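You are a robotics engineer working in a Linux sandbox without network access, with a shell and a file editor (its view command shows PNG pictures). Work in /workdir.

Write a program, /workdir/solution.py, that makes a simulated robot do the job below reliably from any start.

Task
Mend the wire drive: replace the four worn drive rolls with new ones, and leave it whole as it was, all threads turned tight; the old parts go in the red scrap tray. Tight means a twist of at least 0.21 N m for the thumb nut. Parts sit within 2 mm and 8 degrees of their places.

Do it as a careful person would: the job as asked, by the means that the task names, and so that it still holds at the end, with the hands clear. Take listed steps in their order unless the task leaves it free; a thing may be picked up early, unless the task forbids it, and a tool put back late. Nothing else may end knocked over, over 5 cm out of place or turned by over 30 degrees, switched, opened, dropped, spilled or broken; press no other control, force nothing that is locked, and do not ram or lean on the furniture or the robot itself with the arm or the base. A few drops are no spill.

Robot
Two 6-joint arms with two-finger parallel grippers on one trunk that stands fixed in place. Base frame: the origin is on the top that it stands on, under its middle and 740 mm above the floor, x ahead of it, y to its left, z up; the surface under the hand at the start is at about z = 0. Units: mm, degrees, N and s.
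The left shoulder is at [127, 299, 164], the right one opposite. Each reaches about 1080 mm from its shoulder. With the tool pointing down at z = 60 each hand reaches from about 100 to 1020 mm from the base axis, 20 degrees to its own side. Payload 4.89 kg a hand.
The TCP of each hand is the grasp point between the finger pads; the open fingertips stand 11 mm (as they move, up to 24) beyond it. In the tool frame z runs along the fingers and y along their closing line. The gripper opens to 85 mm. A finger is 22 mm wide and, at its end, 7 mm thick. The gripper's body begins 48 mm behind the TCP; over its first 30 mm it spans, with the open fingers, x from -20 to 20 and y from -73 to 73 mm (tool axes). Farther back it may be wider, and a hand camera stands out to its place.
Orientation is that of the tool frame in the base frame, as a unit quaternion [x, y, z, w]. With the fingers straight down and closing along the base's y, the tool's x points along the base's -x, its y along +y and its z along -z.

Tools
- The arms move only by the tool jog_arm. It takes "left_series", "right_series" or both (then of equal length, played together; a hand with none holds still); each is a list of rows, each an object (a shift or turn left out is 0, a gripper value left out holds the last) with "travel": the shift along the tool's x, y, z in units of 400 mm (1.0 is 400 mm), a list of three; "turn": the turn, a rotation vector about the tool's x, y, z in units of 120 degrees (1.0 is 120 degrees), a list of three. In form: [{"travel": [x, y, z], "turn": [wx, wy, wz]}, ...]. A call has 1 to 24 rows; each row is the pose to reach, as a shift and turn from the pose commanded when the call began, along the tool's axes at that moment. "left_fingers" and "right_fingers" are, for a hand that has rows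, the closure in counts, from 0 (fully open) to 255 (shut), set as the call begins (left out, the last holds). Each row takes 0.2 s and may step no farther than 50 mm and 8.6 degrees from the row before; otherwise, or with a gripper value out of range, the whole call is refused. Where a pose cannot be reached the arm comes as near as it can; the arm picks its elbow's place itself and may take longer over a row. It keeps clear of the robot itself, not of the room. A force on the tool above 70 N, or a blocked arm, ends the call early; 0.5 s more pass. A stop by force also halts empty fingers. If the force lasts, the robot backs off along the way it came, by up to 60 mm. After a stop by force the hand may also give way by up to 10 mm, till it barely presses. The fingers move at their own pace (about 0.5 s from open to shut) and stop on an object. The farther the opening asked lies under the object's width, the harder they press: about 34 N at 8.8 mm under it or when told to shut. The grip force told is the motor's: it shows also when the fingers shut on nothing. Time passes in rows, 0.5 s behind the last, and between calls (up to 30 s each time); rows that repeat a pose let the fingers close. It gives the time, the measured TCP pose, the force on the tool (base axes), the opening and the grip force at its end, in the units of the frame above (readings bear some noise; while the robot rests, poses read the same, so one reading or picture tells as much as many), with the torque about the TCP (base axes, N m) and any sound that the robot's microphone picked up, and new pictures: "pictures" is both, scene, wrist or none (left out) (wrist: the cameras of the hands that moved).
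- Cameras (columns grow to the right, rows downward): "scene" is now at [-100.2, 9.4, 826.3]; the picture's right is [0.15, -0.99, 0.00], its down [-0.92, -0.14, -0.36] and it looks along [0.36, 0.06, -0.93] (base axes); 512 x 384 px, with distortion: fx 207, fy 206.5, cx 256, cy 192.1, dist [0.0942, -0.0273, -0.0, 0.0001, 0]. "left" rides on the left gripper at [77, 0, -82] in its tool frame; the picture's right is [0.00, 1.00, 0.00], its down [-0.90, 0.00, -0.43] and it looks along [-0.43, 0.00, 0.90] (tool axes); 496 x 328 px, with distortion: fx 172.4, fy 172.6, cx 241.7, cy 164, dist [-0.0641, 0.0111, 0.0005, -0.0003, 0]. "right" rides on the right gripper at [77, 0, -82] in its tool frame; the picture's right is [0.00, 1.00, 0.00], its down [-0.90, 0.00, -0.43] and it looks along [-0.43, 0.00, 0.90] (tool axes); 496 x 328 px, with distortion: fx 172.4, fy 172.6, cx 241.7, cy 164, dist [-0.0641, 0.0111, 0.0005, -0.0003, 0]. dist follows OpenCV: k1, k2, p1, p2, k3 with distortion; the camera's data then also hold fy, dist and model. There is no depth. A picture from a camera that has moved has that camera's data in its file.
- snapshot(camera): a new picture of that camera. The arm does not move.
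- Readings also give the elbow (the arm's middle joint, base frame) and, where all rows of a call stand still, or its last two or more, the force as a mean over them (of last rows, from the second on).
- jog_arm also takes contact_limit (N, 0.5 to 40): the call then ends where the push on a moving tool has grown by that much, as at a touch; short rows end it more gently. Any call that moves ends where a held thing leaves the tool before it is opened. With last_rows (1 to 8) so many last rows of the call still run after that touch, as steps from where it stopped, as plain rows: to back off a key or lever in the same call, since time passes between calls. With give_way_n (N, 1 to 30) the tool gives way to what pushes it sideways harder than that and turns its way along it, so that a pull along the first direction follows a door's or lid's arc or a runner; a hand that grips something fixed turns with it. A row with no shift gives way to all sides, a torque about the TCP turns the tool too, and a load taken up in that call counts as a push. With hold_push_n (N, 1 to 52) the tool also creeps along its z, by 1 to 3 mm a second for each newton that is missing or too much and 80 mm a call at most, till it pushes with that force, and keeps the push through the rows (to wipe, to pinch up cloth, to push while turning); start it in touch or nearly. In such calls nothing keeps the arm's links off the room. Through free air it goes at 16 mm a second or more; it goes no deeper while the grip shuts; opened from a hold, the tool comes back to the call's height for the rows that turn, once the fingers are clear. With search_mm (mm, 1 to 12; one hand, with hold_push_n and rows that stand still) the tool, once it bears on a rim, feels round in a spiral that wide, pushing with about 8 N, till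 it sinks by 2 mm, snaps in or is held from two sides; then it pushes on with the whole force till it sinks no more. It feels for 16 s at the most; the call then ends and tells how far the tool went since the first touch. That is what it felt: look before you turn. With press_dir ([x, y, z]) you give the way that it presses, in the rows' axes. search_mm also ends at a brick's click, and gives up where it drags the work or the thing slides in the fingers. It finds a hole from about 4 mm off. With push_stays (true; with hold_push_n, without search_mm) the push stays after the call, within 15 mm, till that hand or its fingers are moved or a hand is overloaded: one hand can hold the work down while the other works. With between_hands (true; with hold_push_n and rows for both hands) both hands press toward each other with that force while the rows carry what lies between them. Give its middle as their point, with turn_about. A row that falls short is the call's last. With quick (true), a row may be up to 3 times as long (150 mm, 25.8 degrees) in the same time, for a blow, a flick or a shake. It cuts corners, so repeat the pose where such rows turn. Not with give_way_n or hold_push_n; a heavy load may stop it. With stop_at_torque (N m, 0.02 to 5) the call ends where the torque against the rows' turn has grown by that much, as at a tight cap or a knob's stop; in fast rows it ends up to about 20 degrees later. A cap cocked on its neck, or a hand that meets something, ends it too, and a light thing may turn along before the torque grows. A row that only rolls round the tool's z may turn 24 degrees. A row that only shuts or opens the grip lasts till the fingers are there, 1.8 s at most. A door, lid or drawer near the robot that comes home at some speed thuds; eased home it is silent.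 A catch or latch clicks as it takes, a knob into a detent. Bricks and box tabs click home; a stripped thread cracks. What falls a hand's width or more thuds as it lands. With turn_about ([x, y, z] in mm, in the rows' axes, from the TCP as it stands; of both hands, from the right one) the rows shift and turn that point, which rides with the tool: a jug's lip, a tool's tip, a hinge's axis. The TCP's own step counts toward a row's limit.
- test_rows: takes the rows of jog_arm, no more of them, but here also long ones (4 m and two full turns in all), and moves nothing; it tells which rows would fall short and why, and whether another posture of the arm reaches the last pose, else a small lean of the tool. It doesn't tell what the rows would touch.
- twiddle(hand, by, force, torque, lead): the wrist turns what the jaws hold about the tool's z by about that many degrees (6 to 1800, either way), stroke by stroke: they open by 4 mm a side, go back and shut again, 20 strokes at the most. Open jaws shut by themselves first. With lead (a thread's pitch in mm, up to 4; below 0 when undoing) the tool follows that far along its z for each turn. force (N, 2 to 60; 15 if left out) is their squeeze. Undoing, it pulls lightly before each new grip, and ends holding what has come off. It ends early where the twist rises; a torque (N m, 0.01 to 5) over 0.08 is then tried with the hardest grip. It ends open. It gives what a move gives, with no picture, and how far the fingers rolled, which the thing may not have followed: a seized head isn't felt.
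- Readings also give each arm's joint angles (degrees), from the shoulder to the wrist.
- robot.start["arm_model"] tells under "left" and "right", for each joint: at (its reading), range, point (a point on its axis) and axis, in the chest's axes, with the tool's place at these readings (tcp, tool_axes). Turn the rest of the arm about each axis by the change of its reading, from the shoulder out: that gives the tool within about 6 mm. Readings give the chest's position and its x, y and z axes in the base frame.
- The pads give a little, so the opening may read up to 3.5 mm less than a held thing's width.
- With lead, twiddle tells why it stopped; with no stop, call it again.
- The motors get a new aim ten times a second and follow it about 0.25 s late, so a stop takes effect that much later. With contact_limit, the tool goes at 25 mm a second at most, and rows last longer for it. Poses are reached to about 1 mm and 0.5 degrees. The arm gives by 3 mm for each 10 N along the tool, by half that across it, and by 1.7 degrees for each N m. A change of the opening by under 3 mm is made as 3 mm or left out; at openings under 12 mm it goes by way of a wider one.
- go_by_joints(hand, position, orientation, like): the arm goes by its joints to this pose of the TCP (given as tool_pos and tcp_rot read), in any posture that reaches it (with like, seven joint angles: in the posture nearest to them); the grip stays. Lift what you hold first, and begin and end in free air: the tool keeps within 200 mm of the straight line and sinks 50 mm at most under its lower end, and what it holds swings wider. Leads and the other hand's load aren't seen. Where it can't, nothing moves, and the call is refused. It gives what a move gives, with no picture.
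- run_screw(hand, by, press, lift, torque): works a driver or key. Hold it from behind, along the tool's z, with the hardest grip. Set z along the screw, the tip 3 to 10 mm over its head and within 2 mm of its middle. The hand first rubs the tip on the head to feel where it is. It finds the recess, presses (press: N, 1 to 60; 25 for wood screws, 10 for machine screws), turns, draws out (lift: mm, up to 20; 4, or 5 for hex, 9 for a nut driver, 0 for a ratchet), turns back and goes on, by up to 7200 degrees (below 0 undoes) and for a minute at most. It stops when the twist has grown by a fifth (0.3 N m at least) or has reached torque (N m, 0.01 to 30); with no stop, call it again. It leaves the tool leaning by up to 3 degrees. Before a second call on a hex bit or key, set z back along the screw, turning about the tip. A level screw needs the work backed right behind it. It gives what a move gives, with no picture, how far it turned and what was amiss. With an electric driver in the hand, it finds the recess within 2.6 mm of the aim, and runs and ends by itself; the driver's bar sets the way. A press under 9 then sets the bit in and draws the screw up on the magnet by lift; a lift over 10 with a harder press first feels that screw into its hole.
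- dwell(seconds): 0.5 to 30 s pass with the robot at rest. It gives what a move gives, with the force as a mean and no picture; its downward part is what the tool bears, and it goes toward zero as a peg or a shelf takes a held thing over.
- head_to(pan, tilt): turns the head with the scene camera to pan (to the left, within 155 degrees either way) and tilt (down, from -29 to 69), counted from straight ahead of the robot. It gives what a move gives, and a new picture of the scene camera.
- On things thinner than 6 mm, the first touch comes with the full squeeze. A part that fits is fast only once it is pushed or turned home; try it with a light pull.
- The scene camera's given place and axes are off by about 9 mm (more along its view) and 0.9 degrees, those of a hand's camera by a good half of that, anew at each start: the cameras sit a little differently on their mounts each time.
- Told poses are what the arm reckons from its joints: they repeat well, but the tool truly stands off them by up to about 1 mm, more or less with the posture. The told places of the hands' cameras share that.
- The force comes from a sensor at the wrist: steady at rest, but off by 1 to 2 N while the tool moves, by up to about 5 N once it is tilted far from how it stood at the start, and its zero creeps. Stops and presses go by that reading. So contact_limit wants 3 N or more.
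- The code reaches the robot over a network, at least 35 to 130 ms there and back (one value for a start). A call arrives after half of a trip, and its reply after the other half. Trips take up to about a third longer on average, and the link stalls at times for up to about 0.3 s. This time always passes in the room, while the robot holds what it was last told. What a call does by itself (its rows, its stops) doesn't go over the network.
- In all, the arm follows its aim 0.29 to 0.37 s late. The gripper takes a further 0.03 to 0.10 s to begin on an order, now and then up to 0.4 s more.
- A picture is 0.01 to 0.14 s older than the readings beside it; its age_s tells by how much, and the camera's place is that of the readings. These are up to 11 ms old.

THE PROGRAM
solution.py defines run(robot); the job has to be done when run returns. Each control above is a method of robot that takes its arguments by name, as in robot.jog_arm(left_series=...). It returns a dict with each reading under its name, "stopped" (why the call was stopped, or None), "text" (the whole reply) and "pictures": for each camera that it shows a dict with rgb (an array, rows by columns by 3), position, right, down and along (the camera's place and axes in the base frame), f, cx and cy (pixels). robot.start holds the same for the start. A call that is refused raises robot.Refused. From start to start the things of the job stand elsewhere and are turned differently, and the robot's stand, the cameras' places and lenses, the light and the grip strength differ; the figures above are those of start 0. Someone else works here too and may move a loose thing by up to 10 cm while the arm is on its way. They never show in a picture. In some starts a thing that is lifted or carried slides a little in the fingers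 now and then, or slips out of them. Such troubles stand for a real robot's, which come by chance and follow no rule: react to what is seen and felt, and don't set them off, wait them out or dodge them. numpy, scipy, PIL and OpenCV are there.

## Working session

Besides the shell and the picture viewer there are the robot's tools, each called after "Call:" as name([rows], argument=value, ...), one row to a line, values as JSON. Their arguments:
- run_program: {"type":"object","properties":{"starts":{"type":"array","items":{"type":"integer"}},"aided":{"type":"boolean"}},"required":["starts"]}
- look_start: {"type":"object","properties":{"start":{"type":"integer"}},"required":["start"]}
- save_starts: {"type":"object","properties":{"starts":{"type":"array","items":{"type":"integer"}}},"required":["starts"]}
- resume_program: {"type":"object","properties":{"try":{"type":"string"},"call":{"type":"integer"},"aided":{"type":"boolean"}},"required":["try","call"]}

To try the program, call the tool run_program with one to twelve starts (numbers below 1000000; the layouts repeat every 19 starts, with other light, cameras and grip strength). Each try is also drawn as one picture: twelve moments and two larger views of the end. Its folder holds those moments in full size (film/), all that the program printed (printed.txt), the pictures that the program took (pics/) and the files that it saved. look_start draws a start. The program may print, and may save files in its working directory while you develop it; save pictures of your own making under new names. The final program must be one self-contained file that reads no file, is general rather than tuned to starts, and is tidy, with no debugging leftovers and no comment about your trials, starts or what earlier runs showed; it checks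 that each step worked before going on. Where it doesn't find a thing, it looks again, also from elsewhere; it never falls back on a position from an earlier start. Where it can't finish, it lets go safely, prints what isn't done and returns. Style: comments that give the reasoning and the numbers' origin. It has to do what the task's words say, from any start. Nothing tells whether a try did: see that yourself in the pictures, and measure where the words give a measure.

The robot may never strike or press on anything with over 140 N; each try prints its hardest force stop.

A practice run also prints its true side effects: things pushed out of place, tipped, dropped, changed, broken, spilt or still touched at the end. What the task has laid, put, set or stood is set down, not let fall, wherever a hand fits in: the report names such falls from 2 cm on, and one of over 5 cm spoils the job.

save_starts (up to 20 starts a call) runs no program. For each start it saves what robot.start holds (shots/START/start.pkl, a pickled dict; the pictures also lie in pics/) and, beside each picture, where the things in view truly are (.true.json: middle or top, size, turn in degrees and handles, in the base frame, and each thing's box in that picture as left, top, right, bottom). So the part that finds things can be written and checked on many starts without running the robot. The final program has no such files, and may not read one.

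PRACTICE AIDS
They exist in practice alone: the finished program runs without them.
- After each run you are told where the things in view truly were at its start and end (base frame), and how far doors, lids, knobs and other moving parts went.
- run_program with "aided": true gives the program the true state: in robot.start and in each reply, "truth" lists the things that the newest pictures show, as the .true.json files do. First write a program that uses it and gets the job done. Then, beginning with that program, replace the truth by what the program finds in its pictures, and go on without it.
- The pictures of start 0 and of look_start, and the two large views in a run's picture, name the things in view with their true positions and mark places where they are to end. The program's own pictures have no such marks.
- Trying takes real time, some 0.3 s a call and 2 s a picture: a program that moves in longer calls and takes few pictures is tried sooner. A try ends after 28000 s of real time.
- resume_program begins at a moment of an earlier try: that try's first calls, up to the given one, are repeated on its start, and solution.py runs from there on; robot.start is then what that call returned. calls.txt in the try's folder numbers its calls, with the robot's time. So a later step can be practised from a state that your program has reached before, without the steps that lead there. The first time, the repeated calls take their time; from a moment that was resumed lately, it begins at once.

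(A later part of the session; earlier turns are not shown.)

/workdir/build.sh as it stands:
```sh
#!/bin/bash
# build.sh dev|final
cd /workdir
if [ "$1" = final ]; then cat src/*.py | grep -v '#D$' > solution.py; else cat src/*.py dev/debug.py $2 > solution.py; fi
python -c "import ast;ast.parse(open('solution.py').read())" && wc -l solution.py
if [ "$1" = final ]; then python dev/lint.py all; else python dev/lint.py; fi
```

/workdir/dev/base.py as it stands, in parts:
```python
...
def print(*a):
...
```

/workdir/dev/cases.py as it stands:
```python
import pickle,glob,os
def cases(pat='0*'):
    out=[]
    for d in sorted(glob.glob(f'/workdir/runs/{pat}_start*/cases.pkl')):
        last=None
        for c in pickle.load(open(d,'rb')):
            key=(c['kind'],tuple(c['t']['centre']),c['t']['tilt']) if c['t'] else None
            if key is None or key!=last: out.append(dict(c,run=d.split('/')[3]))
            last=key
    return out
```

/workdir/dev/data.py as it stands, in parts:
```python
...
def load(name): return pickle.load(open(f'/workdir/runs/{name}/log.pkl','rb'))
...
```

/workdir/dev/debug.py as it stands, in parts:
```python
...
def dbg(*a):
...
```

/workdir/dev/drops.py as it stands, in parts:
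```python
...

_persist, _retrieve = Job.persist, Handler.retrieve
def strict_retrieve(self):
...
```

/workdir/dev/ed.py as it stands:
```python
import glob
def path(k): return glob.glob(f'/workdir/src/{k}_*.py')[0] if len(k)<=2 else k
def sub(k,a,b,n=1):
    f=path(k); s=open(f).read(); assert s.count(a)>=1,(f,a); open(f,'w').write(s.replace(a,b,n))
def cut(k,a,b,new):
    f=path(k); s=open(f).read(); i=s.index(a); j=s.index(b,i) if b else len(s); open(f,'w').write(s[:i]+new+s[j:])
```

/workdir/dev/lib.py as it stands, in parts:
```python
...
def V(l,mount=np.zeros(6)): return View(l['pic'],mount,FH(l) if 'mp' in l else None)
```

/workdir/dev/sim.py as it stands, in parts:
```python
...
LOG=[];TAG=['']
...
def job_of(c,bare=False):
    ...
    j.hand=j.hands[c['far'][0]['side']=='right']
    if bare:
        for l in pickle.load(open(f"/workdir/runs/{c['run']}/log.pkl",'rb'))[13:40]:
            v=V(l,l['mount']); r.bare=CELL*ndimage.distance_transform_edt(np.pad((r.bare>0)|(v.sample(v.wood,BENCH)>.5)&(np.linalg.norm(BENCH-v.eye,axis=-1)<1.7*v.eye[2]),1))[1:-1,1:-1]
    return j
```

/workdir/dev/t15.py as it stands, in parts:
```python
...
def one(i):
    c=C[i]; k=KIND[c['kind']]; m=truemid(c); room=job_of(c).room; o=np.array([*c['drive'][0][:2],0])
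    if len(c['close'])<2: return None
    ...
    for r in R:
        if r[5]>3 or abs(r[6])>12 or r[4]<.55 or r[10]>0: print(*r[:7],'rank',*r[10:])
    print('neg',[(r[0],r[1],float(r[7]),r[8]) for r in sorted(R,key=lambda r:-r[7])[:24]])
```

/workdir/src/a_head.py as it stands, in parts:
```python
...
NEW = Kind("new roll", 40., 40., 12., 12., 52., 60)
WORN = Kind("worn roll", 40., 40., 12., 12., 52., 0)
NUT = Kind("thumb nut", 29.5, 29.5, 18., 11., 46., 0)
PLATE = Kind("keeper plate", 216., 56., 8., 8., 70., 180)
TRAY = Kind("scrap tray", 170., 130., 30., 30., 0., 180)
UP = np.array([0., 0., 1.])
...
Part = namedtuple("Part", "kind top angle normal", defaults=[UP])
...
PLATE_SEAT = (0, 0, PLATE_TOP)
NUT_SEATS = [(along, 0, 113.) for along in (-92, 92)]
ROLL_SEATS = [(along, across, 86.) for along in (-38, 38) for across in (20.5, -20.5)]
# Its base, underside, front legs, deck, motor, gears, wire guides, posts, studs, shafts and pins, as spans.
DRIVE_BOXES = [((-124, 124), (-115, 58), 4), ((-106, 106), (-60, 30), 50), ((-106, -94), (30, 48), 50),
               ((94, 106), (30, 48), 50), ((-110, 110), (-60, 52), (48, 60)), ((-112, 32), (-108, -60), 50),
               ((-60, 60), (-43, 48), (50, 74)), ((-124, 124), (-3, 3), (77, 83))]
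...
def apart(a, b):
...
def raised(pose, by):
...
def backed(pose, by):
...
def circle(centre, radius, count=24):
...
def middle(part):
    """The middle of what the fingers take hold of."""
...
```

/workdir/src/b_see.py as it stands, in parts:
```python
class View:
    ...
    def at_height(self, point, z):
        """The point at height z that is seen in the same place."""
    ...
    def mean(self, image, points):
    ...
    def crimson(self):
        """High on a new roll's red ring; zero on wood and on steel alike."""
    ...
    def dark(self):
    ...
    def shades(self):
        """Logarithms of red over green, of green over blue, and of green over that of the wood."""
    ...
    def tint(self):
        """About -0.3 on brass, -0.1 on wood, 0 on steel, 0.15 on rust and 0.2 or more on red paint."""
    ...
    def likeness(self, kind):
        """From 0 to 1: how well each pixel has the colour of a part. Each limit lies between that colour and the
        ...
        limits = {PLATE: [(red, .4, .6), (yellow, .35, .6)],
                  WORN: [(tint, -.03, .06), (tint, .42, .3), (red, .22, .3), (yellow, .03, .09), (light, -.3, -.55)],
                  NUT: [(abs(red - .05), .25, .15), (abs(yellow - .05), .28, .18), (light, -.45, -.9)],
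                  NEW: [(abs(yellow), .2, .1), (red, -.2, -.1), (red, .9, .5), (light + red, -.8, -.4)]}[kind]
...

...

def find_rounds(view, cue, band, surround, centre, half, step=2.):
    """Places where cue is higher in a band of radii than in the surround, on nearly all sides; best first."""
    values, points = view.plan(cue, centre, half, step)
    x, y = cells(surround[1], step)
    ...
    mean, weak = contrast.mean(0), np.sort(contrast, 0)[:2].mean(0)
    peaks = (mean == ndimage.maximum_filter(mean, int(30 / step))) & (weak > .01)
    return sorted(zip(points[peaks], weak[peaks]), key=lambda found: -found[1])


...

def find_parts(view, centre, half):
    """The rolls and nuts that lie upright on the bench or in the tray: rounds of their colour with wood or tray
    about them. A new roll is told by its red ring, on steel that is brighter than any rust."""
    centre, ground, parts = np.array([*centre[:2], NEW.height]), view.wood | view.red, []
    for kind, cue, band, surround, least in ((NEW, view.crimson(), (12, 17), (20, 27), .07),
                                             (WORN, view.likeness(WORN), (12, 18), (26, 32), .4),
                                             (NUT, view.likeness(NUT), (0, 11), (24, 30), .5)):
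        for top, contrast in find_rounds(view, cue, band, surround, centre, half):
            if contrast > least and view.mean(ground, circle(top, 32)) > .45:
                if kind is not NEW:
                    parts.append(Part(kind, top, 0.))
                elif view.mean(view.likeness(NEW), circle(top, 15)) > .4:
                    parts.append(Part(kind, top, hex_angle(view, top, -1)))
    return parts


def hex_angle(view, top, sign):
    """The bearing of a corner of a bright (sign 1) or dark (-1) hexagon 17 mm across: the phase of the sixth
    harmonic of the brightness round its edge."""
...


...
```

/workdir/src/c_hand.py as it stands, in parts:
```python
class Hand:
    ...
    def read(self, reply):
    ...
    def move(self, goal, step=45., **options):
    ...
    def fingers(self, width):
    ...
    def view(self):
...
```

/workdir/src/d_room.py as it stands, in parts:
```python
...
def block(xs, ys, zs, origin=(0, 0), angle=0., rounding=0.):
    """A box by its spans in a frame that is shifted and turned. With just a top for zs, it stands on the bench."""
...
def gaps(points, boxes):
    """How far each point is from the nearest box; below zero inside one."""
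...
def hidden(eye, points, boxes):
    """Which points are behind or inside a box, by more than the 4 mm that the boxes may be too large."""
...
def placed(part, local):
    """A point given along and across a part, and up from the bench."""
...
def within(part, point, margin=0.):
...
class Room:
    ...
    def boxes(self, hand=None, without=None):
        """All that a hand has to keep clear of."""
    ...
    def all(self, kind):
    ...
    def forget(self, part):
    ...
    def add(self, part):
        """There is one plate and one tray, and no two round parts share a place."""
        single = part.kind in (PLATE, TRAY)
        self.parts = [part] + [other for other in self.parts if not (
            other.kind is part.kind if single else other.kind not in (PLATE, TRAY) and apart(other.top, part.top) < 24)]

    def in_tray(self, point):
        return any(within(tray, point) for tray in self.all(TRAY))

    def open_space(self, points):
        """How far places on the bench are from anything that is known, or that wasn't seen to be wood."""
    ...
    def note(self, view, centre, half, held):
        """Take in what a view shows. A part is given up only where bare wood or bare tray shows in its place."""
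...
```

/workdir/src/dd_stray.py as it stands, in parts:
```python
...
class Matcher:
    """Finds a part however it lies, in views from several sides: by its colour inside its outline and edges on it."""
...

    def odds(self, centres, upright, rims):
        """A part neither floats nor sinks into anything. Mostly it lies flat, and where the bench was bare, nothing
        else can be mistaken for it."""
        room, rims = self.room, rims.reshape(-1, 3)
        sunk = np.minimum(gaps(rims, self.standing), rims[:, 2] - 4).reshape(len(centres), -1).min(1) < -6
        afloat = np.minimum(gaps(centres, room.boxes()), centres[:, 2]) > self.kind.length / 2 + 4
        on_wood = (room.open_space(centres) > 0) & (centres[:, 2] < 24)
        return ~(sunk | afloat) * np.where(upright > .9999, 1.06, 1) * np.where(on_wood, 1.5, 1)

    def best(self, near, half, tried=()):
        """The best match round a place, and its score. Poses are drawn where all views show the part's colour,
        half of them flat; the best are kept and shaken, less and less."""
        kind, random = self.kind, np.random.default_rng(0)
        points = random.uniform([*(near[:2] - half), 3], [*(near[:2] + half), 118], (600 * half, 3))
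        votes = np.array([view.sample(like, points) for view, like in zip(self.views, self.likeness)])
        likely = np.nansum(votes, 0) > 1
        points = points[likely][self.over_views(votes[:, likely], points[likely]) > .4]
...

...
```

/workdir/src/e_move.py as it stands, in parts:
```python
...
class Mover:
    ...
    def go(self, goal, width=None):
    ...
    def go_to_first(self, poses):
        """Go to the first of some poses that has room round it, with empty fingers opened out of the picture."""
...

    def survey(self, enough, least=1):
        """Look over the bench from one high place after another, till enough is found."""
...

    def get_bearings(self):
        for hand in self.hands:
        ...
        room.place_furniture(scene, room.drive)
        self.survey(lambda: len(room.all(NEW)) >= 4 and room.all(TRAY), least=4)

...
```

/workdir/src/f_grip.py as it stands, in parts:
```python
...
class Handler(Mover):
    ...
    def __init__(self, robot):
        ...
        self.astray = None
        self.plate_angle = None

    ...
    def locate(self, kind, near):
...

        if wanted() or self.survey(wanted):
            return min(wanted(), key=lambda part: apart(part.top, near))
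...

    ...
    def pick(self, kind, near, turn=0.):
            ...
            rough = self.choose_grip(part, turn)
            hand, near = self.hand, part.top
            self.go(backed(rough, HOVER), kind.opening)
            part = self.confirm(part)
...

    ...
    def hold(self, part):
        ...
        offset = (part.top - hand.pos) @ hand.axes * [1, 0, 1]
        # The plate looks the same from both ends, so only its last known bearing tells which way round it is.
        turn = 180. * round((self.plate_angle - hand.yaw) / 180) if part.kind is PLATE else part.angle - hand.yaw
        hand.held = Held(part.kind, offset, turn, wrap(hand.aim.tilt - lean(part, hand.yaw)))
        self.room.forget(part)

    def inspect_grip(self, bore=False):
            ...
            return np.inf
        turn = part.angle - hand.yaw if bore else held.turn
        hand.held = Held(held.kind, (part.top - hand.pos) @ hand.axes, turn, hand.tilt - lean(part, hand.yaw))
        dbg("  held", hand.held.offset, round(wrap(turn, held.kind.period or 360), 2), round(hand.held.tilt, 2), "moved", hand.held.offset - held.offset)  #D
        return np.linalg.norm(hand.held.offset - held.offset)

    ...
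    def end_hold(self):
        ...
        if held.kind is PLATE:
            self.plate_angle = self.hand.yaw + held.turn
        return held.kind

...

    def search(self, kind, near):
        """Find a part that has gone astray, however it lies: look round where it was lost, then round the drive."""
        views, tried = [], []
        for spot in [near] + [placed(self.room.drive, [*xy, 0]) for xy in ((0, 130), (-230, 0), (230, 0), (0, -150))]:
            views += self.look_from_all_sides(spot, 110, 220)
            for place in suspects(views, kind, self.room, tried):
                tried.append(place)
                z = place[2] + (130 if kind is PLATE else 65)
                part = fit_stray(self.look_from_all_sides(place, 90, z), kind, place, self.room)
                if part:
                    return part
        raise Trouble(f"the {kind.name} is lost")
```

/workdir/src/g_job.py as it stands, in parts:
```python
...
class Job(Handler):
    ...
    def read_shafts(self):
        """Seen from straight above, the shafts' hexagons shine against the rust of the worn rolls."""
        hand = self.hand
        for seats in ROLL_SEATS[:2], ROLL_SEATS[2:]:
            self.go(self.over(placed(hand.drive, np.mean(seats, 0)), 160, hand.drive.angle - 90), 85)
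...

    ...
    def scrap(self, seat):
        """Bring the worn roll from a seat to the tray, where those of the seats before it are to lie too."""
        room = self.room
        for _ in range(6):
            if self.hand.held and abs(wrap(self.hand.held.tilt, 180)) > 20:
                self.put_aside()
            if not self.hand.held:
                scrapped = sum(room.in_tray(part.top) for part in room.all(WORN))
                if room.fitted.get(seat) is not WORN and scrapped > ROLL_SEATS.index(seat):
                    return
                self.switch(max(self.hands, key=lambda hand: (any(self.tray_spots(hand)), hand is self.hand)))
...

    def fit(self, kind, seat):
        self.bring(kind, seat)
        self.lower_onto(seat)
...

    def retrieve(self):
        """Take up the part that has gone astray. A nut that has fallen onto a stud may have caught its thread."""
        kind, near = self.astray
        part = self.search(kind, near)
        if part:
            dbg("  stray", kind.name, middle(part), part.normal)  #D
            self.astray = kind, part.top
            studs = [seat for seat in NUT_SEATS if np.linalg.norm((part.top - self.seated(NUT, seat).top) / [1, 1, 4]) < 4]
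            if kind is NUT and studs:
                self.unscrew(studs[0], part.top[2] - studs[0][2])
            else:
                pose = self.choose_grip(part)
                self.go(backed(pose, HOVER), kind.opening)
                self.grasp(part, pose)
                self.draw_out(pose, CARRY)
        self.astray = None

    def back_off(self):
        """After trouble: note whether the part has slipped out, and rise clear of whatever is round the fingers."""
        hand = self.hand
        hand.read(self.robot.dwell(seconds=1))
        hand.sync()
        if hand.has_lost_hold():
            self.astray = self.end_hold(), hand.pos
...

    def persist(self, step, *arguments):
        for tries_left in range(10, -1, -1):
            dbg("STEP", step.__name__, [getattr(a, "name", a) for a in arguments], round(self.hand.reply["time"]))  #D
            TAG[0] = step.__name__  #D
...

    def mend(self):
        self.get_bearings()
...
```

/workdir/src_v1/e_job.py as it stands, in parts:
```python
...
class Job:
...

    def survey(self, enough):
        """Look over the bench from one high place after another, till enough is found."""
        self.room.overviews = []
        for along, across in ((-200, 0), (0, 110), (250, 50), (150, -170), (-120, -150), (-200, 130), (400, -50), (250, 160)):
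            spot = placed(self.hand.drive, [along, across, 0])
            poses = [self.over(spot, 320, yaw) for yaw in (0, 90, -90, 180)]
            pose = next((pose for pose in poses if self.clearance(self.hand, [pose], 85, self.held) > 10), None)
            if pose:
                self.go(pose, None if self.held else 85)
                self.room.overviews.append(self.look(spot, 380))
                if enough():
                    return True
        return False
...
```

View /workdir/v/a.png

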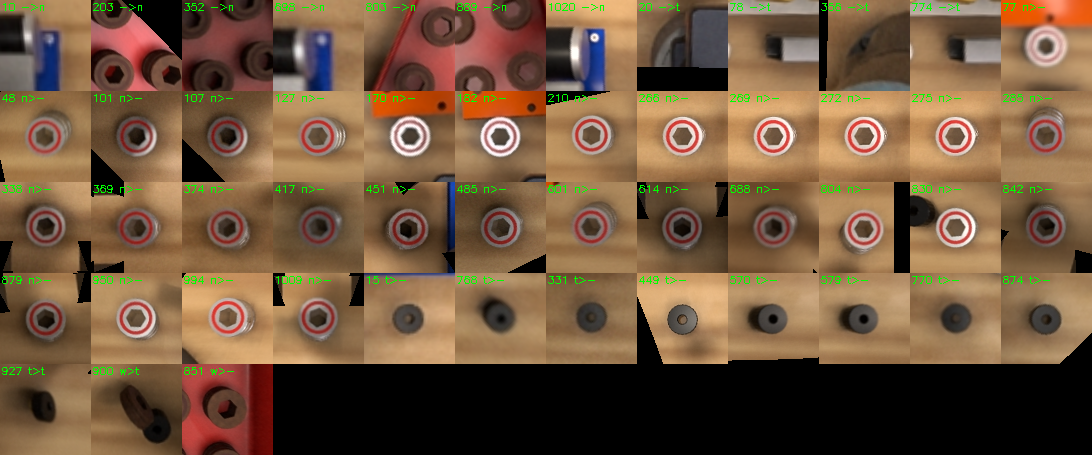

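```bash
cd /workdir && cat > dev/t18.py <<'E'
exec(open('/workdir/dev/sim.py').read())
from multiprocessing import Pool
cv2.setNumThreads(1)
D=pickle.load(open('/workdir/dev/det.pkl','rb'))
TK={'new drive roll':NEW,'worn drive roll':WORN,'thumb nut':NUT}
def one(i):
    l=D[i]; v=V(l,l['mount']); c=v.eye*[1,1,0]+12*UP; half=380 if v.eye[2]>350 else 200; out=[]
    drive=[block(*s,l['drive'],-90.) for s in DRIVE_BOXES]+[block((-108,108),(-40,40),95,l['drive'],-90.)]
    g=v.wood|v.red; LN,LT,LW=v.likeness(NEW),v.likeness(NUT),v.likeness(WORN)
    for k,cue,b,s,least in ((NEW,v.crimson(),(12,17),(20,27),.07),(NUT,v.dark(),(5,12),(24,30),.25)):
        for top,con in find_rounds(v,cue,b,s,c,half):
            if con<least or v.mean(g,circle(top,32))<.45 or hidden(v.eye,top[None],drive)[0] or top[0]>l['drive'][0]+190: continue
            T=[(apart(v.at_height(np.array(t['centre'])+4*UP,12),top),TK[t['name']],t) for t in l['truth'] if t['name'] in TK and 'centre' in t]
            T=min(T,key=lambda x:x[0]) if T else (99,)
            if T[0]<45 and T[2]['centre'][2]>25: continue
            ok=T[0]<12 and T[1] is k
            if ok and T[2]['tilt']>5: continue
            m=lambda im,r:v.mean(im,circle(top,r))
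            f=[con,m(cue,14.5)-m(cue,6),m(v.wood,32),m(LN,11),m(LN,18.5),m(LW,15),m(v.red,6)] if k is NEW else [con,m(g,32),m(v.shades[0],10),m(v.shades[1],10),m(v.shades[2],10),m(v.tint(),7),m(g,26)]
            out.append((k.name,bool(ok),f,i))
    return out
if __name__=='__main__':
    R=sum(Pool(2).map(one,range(len(D))),[]); pickle.dump(R,open('/tmp/R18.pkl','wb'))
    for k in sorted({r[:2] for r in R}):
        x=[r[2] for r in R if r[:2]==k]; print(k,len(x)); print(np.percentile(x,[0,1,10,50,90,99,100],axis=0).T)
E
OMP_NUM_THREADS=1 python dev/t18.py
```

```text
('new roll', False) 885
[[ 0.07  0.07  0.08  0.12  0.18  0.32  0.43]
 [-0.46 -0.35 -0.21 -0.02  0.14  0.24  0.43]
 [ 0.    0.    0.23  0.5   0.76  1.    1.  ]
 [ 0.    0.    0.    0.    0.13  0.43  0.78]
 [ 0.    0.    0.    0.08  0.41  0.56  0.65]
 [ 0.    0.    0.    0.    0.99  1.    1.  ]
 [ 0.    0.    0.    0.88  1.    1.    1.  ]]
('new roll', True) 807
[[0.08 0.09 0.14 0.28 0.56 0.7  0.85]
 [0.06 0.13 0.2  0.43 0.9  1.11 1.27]
 [0.7  0.73 1.   1.   1.   1.   1.  ]
 [0.82 0.88 0.98 1.   1.   1.   1.  ]
 [0.31 0.39 0.58 0.88 1.   1.   1.  ]
 [0.   0.   0.   0.   0.02 0.31 0.65]
 [0.   0.   0.   0.   0.   0.   0.  ]]
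('thumb nut', False) 1349
[[ 0.25  0.25  0.26  0.34  0.67  0.92  1.14]
 [ 0.45  0.45  0.48  0.84  1.    1.    1.  ]
 [-1.3  -1.17 -0.88  0.36  1.08  1.66  1.86]
 [-0.95 -0.91 -0.85  0.17  0.34  0.44  0.81]
 [-2.35 -2.16 -1.72 -1.04 -0.55 -0.28 -0.14]
 [-0.47 -0.33 -0.11  0.2   0.91  1.58  1.73]
 [ 0.16  0.2   0.33  0.79  1.    1.    1.  ]]
('thumb nut', True) 427
[[ 0.28  0.38  0.59  1.01  1.32  1.43  1.47]
 [ 0.5   0.6   0.91  1.    1.    1.    1.  ]
 [ 0.02  0.03  0.06  0.12  0.18  0.23  0.31]
 [-0.01  0.01  0.05  0.12  0.21  0.26  0.3 ]
 [-2.13 -2.05 -1.84 -1.49 -0.95 -0.5  -0.47]
 [-0.09 -0.06 -0.02  0.01  0.04  0.08  0.09]
 [ 0.62  0.69  0.94  1.    1.    1.    1.  ]]
```

```bash
cd /workdir && cat > /tmp/e.py <<'E'
import sys; sys.path.insert(0,'dev')
from ed import *
cut('b','def find_parts','def hex_angle','''def find_parts(view, centre, half):
    """The rolls and nuts that lie upright on the bench or in the tray: rounds of their colour with wood or tray
    about them. A new roll is told by its red ring, with steel inside."""
    centre, ground, steel = np.array([*centre[:2], NEW.height]), view.wood | view.red, view.likeness(NEW)
    parts = []
    for kind, cue, band, surround, least in ((NEW, view.crimson(), (12, 17), (20, 27), .07),
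                                             (WORN, view.likeness(WORN), (12, 18), (26, 32), .4),
                                             (NUT, view.likeness(NUT), (5, 12), (24, 30), .35)):
        for top in find_rounds(view, cue, band, surround, least, centre, half):
            if view.mean(ground, circle(top, kind.width / 2 + 12)) > .55:
                if kind is not NEW:
                    parts.append(Part(kind, top, 0.))
                elif view.mean(steel, circle(top, 11)) > .8:
                    parts.append(Part(kind, top, hex_angle(view, top, -1)))
    return parts


''')
sub('b','''def find_rounds(view, cue, band, surround, centre, half, step=2.):
    """Places where cue is higher in a band of radii than in the surround, on nearly all sides; best first."""
''','''def find_rounds(view, cue, band, surround, least, centre, half):
    """Places where cue is higher in a band of radii than in the surround, by least even on the two weakest sides."""
    step = 2.
''')
sub('b','''    peaks = (mean == ndimage.maximum_filter(mean, int(30 / step))) & (weak > .01)
    return sorted(zip(points[peaks], weak[peaks]), key=lambda found: -found[1])''','''    return points[(mean == ndimage.maximum_filter(mean, int(30 / step))) & (weak > least)]''')
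sub('b','NUT: [(abs(red - .05), .25, .15), (abs(yellow - .05), .28, .18), (light, -.45, -.9)]','NUT: [(abs(tint), .17, .09), (abs(red + yellow - .15), .42, .25), (light, -.25, -.75)]')
E
python /tmp/e.py; time OMP_NUM_THREADS=1 python dev/t16.py 1
```

```text
-   {'t': 15, 'w': 1}
n flat far {'n': 355, '-': 4}
n flat near {'n': 221, '-': 4}
n odd far {'-': 3}
n odd near {'-': 17, 't': 1, 'n': 1}
t flat far {'t': 88}
t flat near {'t': 191, '-': 1}
t odd far {'-': 2}
t odd near {'-': 3, 't': 1}
w flat far {'-': 2, 'w': 51}
w flat near {'w': 53, '-': 1}
w odd far {'-': 1}
w odd near {'-': 9, 't': 1}
w tray far {'w': 113}
w tray near {'w': 227, '-': 4}
err [1.34 3.43 6.91]
real	2m8.280s
user	3m52.829s
sys	0m2.741s
```

View /workdir/v/a.png

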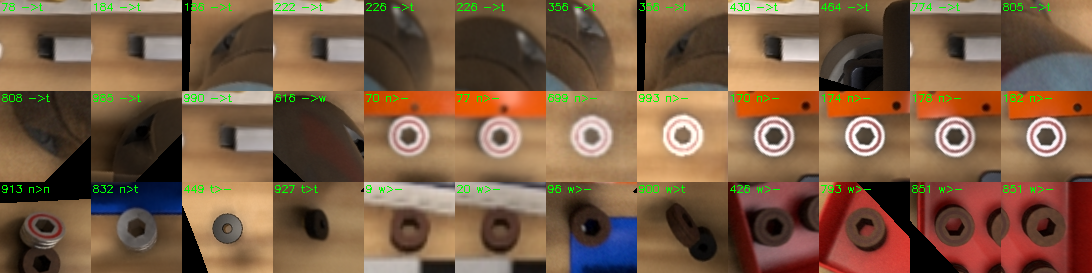

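```bash
cd /workdir && cat > dev/t19.py <<'E'
exec(open('/workdir/dev/sim.py').read())
D=pickle.load(open('/workdir/dev/det.pkl','rb')); R=pickle.load(open('/tmp/R16.pkl','rb'))
for r in R:
    if r[4]=='-' and r[2]!='odd' or r[1]=='-':
        l=D[r[0]]; v=V(l,l['mount']); top=r[5]; n=r[1] if r[1]!='-' else r[4]; k={'n':NEW,'w':WORN,'t':NUT}[n]
        cue,b,s={'n':(v.crimson(),(12,17),(20,27)),'w':(v.likeness(WORN),(12,18),(26,32)),'t':(v.likeness(NUT),(5,12),(24,30))}[n]
        top=v.at_height(top,12)
        con=max([x for x in np.arange(0,1,.02) if any(apart(p,top)<10 for p in find_rounds(v,cue,b,s,x,top,60))],default=-1)
        print(r[0],l['run'],l['i'],l['tag'],r[1],r[4],(top-l['drive'])[:2].round(),'con',round(con,2),'ground',round(v.mean(v.wood|v.red,circle(top,k.width/2+12)),2),'steel',round(v.mean(v.likeness(NEW),circle(top,11)),2),np.array([v.mean(s,circle(top,11)) for s in v.shades]))
E
OMP_NUM_THREADS=1 python dev/t19.py
```

```text
9 016_start12 49 scrap w - [157. -27.] con 0.9 ground 0.53 steel 0.0 [ 0.36  0.23 -0.71]
20 016_start12 141 scrap w - [157. -27.] con 0.92 ground 0.54 steel 0.01 [ 0.36  0.22 -0.68]
70 016_start17 171 scrap n - [-196.   44.] con -1 ground 0.71 steel 1.0 [0.12 0.03 0.53]
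77 016_start17 211 scrap n - [-196.   44.] con -1 ground 0.71 steel 1.0 [0.13 0.03 0.52]
78 016_start18 13 start - t [ -68. -463.] con 0.44 ground 0.83 steel 0.26 [ 0.16  0.18 -0.64]
96 016_start18 39 scrap w - [109. 106.] con 0.92 ground 0.54 steel 0.21 [ 0.31  0.18 -0.85]
170 016_start7 30 remove n - [-193.   69.] con -1 ground 0.71 steel 1.0 [0.07 0.   0.59]
174 016_start7 34 remove n - [-193.   69.] con 0.02 ground 0.71 steel 1.0 [0.03 0.   0.69]
178 016_start7 38 remove n - [-195.   68.] con -1 ground 0.71 steel 1.0 [0.07 0.   0.6 ]
182 016_start7 42 remove n - [-195.   68.] con 0.0 ground 0.71 steel 1.0 [ 0.04 -0.02  0.73]
184 016_start9 13 start - t [ -69. -467.] con 0.38 ground 0.83 steel 0.38 [ 0.16  0.17 -0.5 ]
186 016_start9 15 start - t [-149.  353.] con 0.36 ground 1.0 steel 0.02 [ 0.21  0.24 -0.77]
222 016_start9 113 screw_on - t [ -67. -466.] con 0.4 ground 0.83 steel 0.25 [ 0.17  0.18 -0.58]
226 017_start0 15 start - t [-168.  248.] con 0.36 ground 0.84 steel 0.11 [ 0.17  0.19 -0.65]
226 017_start0 15 start - t [-142.  282.] con 0.36 ground 0.84 steel 0.06 [ 0.18  0.21 -0.77]
356 017_start13 15 start - t [-168.  249.] con 0.4 ground 0.88 steel 0.18 [ 0.18  0.18 -0.68]
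356 017_start13 15 start - t [-146.  353.] con 0.46 ground 1.0 steel 0.03 [ 0.21  0.25 -0.77]
426 017_start14 75 screw_on w - [ -79. -246.] con 0.9 ground 0.46 steel 0.5 [ 0.28  0.15 -0.79]
430 017_start15 13 start - t [ -67. -466.] con 0.46 ground 0.83 steel 0.26 [ 0.17  0.2  -0.6 ]
449 017_start15 41 fit t - [-165.   61.] con 0.26 ground 1.0 steel 0.87 [ 0.04  0.06 -0.4 ]
464 017_start15 65 screw_on - t [-262.   36.] con 0.34 ground 0.62 steel 0.24 [ 0.11  0.1  -1.11]
616 017_start6 65 fit - w [-197.  284.] con 0.46 ground 0.78 steel 0.0 [ 0.45  0.23 -0.91]
699 018_start12 14 start n - [-136.   12.] con 0.06 ground 1.0 steel 1.0 [0.09 0.02 0.52]
774 018_start18 13 start - t [ -68. -463.] con 0.44 ground 0.83 steel 0.24 [ 0.18  0.2  -0.63]
793 018_start18 262 scrap w - [  -5. -206.] con 0.2 ground 1.0 steel 0.0 [ 0.36  0.26 -0.31]
805 018_start18 413 scrap - t [-193. -412.] con 0.46 ground 0.62 steel 0.3 [ 0.18  0.17 -0.62]
808 018_start18 444 scrap - t [-238. -299.] con 0.4 ground 1.0 steel 0.08 [ 0.16  0.18 -0.87]
851 018_start3 189 screw_on w - [ -38. -195.] con 0.2 ground 1.0 steel 0.02 [ 0.35  0.22 -0.29]
851 018_start3 189 screw_on w - [ -41. -252.] con 0.1 ground 1.0 steel 0.0 [ 0.36  0.24 -0.32]
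985 018_start7 139 scrap - t [-202. -339.] con 0.52 ground 0.88 steel 0.0 [ 0.19  0.21 -1.55]
990 018_start9 13 start - t [ -68. -466.] con 0.36 ground 0.83 steel 0.3 [ 0.17  0.19 -0.53]
993 018_start9 16 start n - [ 76. 174.] con 0.06 ground 1.0 steel 1.0 [0.08 0.05 0.38]
```

```bash
cd /workdir && cat > /tmp/e.py <<'E'
import sys; sys.path.insert(0,'dev')
from ed import *
sub('b','((NEW, view.crimson(), (12, 17), (20, 27), .07),','((NEW, view.crimson() * (1 - view.likeness(PLATE)), (12, 17), (20, 27), .045),')
sub('b','(24, 30), .35)):','(24, 30), .45)):')
sub('b','kind.width / 2 + 12)) > .55','kind.width / 2 + 12)) > .4')
sub('b','(light, -.3, -.55)]','(light, -.1, -.4)]')
sub('b','(light, -.25, -.75)]','(light, -.15, -.6)]')
# search
cut('f','    def search(self, kind, near):',None,'''    def search(self, kind, near):
        """Find a part that has gone astray, however it lies, or give None. The likeliest places, first round where
        it was lost and then all over the bench, get a close look. A part in the open scores over 0.7 then, and
        what merely looks like one stays under 0.55."""
        room, tried, matches = self.room, [], []
        room.parts = [part for part in room.parts if not kind is part.kind is PLATE]
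        around = (0, 130), (-230, 0), (230, 0), (0, -170), (400, -120), (400, 120), (-200, 200), (-250, -220)
        for spot in [near] + [placed(room.drive, [*xy, 0]) for xy in around]:
            from_afar = Matcher(self.look_from_all_sides(spot, 110, 220), kind, room)
            for _ in range(3):
                score, suspect = from_afar.best(spot, 230, tried)
                if score < .45:
                    break
                place = middle(suspect)
                tried.append(place)
                views = self.look_from_all_sides(place, 90, place[2] + 50 + kind.length / 2.7)
                score, part = Matcher(views, kind, room).best(place, int(25 + kind.length / 6))
                dbg("  suspect", place, "->", round(score, 2), part and (middle(part), part.normal))  #D
                for view in views:
                    room.note(view, place, 120, None)
                if part:
                    room.add(part)
                    room.forget(part)
                if score > .7:
                    return part
                if score > .55:
                    matches.append((score, part))
        return max(matches, key=lambda match: match[0], default=(0, None))[1]
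''')
sub('f','''        if wanted() or self.survey(wanted):''','''        if wanted() or self.survey(wanted):''')
sub('f','hand, near = self.hand, part.top\n','hand = self.hand\n')
cut('e','    def survey(self, enough, least=1):','    def get_bearings','''    def survey(self, enough):
        """Look over the bench from four high places, and from more till enough is found."""
        spots = (-200, 0), (0, 110), (250, 50), (150, -170), (-120, -150), (-200, 130), (400, -50), (250, 160)
        for count, xy in enumerate(spots, 1):
            spot = placed(self.room.drive, [*xy, 0])
            if self.go_to_first(self.over(spot, 320, yaw) for yaw in (0, 90, -90, 180)):
                self.look(spot, 380)
            if count >= 4 and enough():
                return True
        return False

''')
sub('e',' and room.all(TRAY), least=4)',' and room.all(TRAY))')
cut('dd','    def odds(self','    def best(','''    def odds(self, centres, upright, rims):
        """A part neither floats nor sinks into anything. Mostly it lies flat. Where the bench was bare nothing else
        can be mistaken for it, and one that slips over its own seat is likely to be there."""
        room, rims = self.room, rims.reshape(-1, 3)
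        depth = -np.minimum(gaps(rims, self.standing), np.minimum(rims[:, 2] - 4, 0)).reshape(len(centres), -1)
        afloat = np.minimum(gaps(centres, room.boxes()), centres[:, 2]) > self.kind.length / 2 + 4
        likely = (room.open_space(centres) > 0) & (centres[:, 2] < 24)
        for seat in SEATS[self.kind]:
            likely |= np.linalg.norm((centres - placed(room.drive, seat)) / [1, 1, 4], axis=1) < 4
        return ~afloat * (depth.mean(1) < 1.5) * np.where(upright > .9999, 1.06, 1) * np.where(likely, 1.5, 1)

''')
sub('a','# Its base, underside','SEATS = {NEW: ROLL_SEATS, WORN: ROLL_SEATS, NUT: NUT_SEATS, PLATE: [PLATE_SEAT]}\n# Its base, underside')
sub('dev/t15.py','room=job_of(c).room','room=job_of(c,True).room')
sub('dev/t15.py','r[4]<.55','r[4]<.7')
sub('dev/sim.py','''    if bare:
        for l''','''    if bare and c['run'] in BARE: r.bare=BARE[c['run']]
    elif bare:
        for l''')
sub('dev/sim.py','    return j','        BARE[c["run"]]=r.bare\n    return j')
sub('dev/sim.py',"LOG=[];","BARE={};LOG=[];")
E
python /tmp/e.py; (OMP_NUM_THREADS=1 python dev/t16.py 1; OMP_NUM_THREADS=1 python dev/t19.py | cut -c1-100) 2>&1; nohup sh -c 'OMP_NUM_THREADS=1 python dev/t15.py > /tmp/t15.out 2>&1' >/dev/null 2>&1 &
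```

```text
-   {'t': 11, 'n': 4, 'w': 1}
n flat far {'n': 359}
n flat near {'n': 225}
n odd far {'-': 3}
n odd near {'-': 17, 't': 1, 'n': 1}
t flat far {'t': 88}
t flat near {'t': 191, '-': 1}
t odd far {'-': 2}
t odd near {'-': 3, 't': 1}
w flat far {'w': 53}
w flat near {'w': 54}
w odd far {'-': 1}
w odd near {'-': 9, 't': 1}
w tray far {'w': 113}
w tray near {'w': 231}
err [1.34 3.41 6.72]
59 016_start17 112 scrap - t [-73. 612.] con 0.46 ground 0.42 steel 0.61 [ 0.08  0.12 -0.61]
72 016_start17 176 scrap - t [-74. 612.] con 0.46 ground 0.41 steel 0.65 [ 0.09  0.11 -0.61]
78 016_start18 13 start - t [ -68. -463.] con 0.46 ground 0.83 steel 0.26 [ 0.16  0.18 -0.64]
222 016_start9 113 screw_on - t [ -67. -466.] con 0.44 ground 0.83 steel 0.25 [ 0.17  0.18 -0.58]
286 017_start10 28 remove - n [ 140. -233.] con -1 ground 0.55 steel 0.86 [0.19 0.07 0.56]
356 017_start13 15 start - t [-146.  353.] con 0.46 ground 1.0 steel 0.03 [ 0.21  0.25 -0.77]
407 017_start14 40 scrap - n [ -42. -256.] con 0.06 ground 0.42 steel 0.83 [ 0.57  0.09 -0.14]
430 017_start15 13 start - t [ -67. -466.] con 0.5 ground 0.83 steel 0.26 [ 0.17  0.2  -0.6 ]
449 017_start15 41 fit t - [-165.   61.] con 0.44 ground 1.0 steel 0.87 [ 0.04  0.06 -0.4 ]
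542 017_start2 73 check_tray - n [   9. -243.] con 0.06 ground 0.48 steel 0.85 [ 0.56  0.1  -0.07]
581 017_start6 13 start - t [ -67. -464.] con 0.5 ground 0.83 steel 0.24 [ 0.16  0.19 -0.53]
616 017_start6 65 fit - w [-197.  284.] con 0.46 ground 0.78 steel 0.0 [ 0.45  0.23 -0.91]
774 018_start18 13 start - t [ -68. -463.] con 0.46 ground 0.83 steel 0.24 [ 0.18  0.2  -0.63]
805 018_start18 413 scrap - t [-193. -412.] con 0.46 ground 0.62 steel 0.3 [ 0.18  0.17 -0.62]
932 018_start6 13 start - t [ -67. -464.] con 0.5 ground 0.83 steel 0.2 [ 0.16  0.19 -0.55]
985 018_start7 139 scrap - t [-204. -339.] con 0.46 ground 0.87 steel 0.0 [ 0.19  0.21 -1.57]
1027 018_start9 261 check_tray - n [  67. -240.] con 0.04 ground 0.45 steel 0.86 [ 0.55  0.11 -0.09]
```

```bash
cd /workdir && cat > /tmp/e.py <<'E'
import sys; sys.path.insert(0,'dev')
from ed import *
cut('b','def find_parts','def hex_angle','''def find_parts(view, centre, half):
    """The rolls and nuts that lie upright on the bench or in the tray: rounds of their colour with wood or tray
    about them. A new roll is told by its red ring, with steel inside."""
    centre, steel = np.array([*centre[:2], NEW.height]), view.likeness(NEW)
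    ring = view.crimson() * (1 - view.likeness(PLATE))
    parts = [Part(NEW, top, hex_angle(view, top, -1))
             for top in find_rounds(view, ring, (12, 17), (20, 27), .045, centre, half)
             if view.mean(steel, circle(top, 11)) > .8 and view.mean(view.wood, circle(top, 32)) > .55]
    for kind, band, surround in (WORN, (12, 18), (26, 32)), (NUT, (5, 12), (24, 30)):
        parts += [Part(kind, top, 0.)
                  for top in find_rounds(view, view.likeness(kind), band, surround, .38, centre, half)
                  if view.mean(view.wood | view.red, circle(top, kind.width / 2 + 12)) > .45]
    return parts


''')
sub('dd','''        kind, random = self.kind, np.random.default_rng(0)
''','''        kind, random = self.kind, np.random.default_rng(0)
        if len(self.views) < 2:
            return 0., None
''')
sub('d','''        single = part.kind in (PLATE, TRAY)
        self.parts = [part] + [other for other in self.parts if not (
            other.kind is part.kind if single else other.kind not in (PLATE, TRAY) and apart(other.top, part.top) < 24)]
''','''        def replaces(other):
            if {part.kind, other.kind} & {PLATE, TRAY}:
                return other.kind is part.kind
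            return apart(other.top, part.top) < 24 and abs(other.top[2] - part.top[2]) < 9

        self.parts = [part] + [other for other in self.parts if not replaces(other)]
''')
cut('g','    def retrieve(self):','    def back_off','''    def retrieve(self):
        """Take up the part that has gone astray, unless it is a worn roll that has landed in the tray."""
        kind, near = self.astray
        part = self.search(kind, near)
        dbg("  stray", kind.name, part and (middle(part), part.normal))  #D
        if part and kind is WORN and self.room.in_tray(middle(part), -12):
            self.room.add(part)
        elif part:
            self.astray = kind, part.top
            self.take_up(part)
        self.astray = None

    def take_up(self, part):
        # A nut that has fallen onto a stud may have caught its thread.
        for seat in NUT_SEATS:
            if part.kind is NUT and self.room.on_seat(part.top, seat):
                return self.unscrew(seat, part.top[2] - seat[2])
        pose = self.choose_grip(part)
        self.go(backed(pose, HOVER), part.kind.opening)
        self.grasp(part, pose)
        self.draw_out(pose, CARRY)

''')
sub('d','''    def in_tray(self, point):
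        return any(within(tray, point) for tray in self.all(TRAY))
''','''    def in_tray(self, point, margin=0.):
        return any(within(tray, point, margin) for tray in self.all(TRAY))

    def on_seat(self, points, seat):
        """Whether points are on the axis of a seat, and no farther over or under it than a part on it can be."""
        return np.linalg.norm((points - placed(self.drive, seat)) / [4, 4, 16], axis=-1) < 1
''')
sub('dd','likely |= np.linalg.norm((centres - placed(room.drive, seat)) / [1, 1, 4], axis=1) < 4','likely |= room.on_seat(centres, seat)')
cut('g','    def mend(self):',None,'''    def steps(self):
        """The job in its order: what each step is called, and how it is done."""
        for name, step, seats in (("thumb nut off", self.remove, NUT_SEATS),
                                  ("keeper plate off", self.remove, [PLATE_SEAT]),
                                  ("worn roll into the tray", self.scrap, ROLL_SEATS),
                                  ("new roll on", self.fit, ROLL_SEATS),
                                  ("keeper plate on", self.fit, [PLATE_SEAT]),
                                  ("thumb nut on", self.screw_on, NUT_SEATS),
                                  ("last look into the tray", self.scrap, ROLL_SEATS[-1:])):
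            for seat in seats:
                yield name, step, seat

    def let_go(self):
        """Lower the held part onto whatever is under it, and open the fingers."""
        hand = self.hand
        hand.move(raised(hand.aim, -hand.pos[2]), 4, contact_limit=6)
        self.release()

    def give_up(self):
        for step in self.back_off, self.put_aside, self.let_go, self.withdraw:
            if self.hand and (self.hand.held or step in (self.back_off, self.withdraw)):
                with suppress(Trouble, self.robot.Refused):
                    step()


def run(robot):
    job = Job(robot)
    to_do = list(job.steps())
    try:
        job.get_bearings()
        while to_do:
            job.persist(*to_do[0][1:])
            del to_do[0]
        job.persist(job.withdraw)
        print("Done.")
    except (Trouble, robot.Refused) as trouble:
        job.give_up()
        print(f"Stopped: {trouble}. Not done:", ", ".join(name for name, *_ in to_do) or "standing clear")
''')
sub('g','''    def fit(self, kind, seat):
        self.bring''','''    def fit(self, seat):
        kind = NEW if seat in ROLL_SEATS else PLATE
        self.bring''')
sub('g','''        room = self.room
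        for _ in range(6):
            if self.hand.held and abs''','''        room = self.room
        if len(self.shaft_angles) < len(ROLL_SEATS):
            self.read_shafts()
            self.check_tray()
        elif room.fitted.get(seat) is NEW and not self.hand.held:
            self.check_tray()
        for _ in range(6):
            if self.hand.held and abs''')
sub('f','''        turn = 180. * round((self.plate_angle - hand.yaw) / 180) if part.kind is PLATE else part.angle - hand.yaw
''','''        turn = part.angle - hand.yaw
        if part.kind is PLATE:
            turn = 180. * round((self.room.drive.angle + self.plate_turn - hand.yaw) / 180)
''')
sub('f','''        # The plate looks the same from both ends, so only its last known bearing tells which way round it is.
        turn = part.angle - hand.yaw
        if part.kind is PLATE:
''','''        turn = part.angle - hand.yaw
        if part.kind is PLATE:
            # The plate looks the same from both ends, so only how it was last let go tells which way round it is.
''')
sub('f','self.plate_angle = None','self.plate_turn = 0.')
sub('f','self.plate_angle = self.hand.yaw + held.turn','self.plate_turn = self.hand.yaw + held.turn - self.room.drive.angle')
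sub('dev/drops.py','Handler.retrieve','Job.retrieve',9)
sub('g','[getattr(a, "name", a) for a in arguments]','arguments')
E
python /tmp/e.py; grep -n plate_angle src/*; ./build.sh final; sleep 420; cat /tmp/t15.out
```

```text
1617 solution.py
unused local values find_rounds
unused local sector find_rounds
unused local inner find_rounds
unused local outer find_rounds
unused local cue fit_outline
unused local floor fit_outline
unused local x misses
unused local steel find_parts
unused local view hex_angle
unused local top hex_angle
unused local slope find_leaflet
unused local points find_leaflet
unused local hand standing
unused local kind all
unused local part forget
unused local replaces add
unused local red note
unused local points clear_of
unused local points over_views
unused local width clearance
unused local held clearance
unused local detours ways
unused local halfway ways
unused local lane free_spot
unused local trouble persist
long 231 124 hue, saturation, value = np.moveaxis(cv2.cvtColor(
long 547 124 folded = apart(hanging, self.base) < np.interp(han
long 561 132 rim = np.linspace(*PLATE_CORNERS[[[0, 1], [3, 2]]]
long 577 126 stops = [self.aim] + [Pose(self.joints(start + (po
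long 686 123 self.fixed["walls"] = [block((far - 12, 3000), (-3
```

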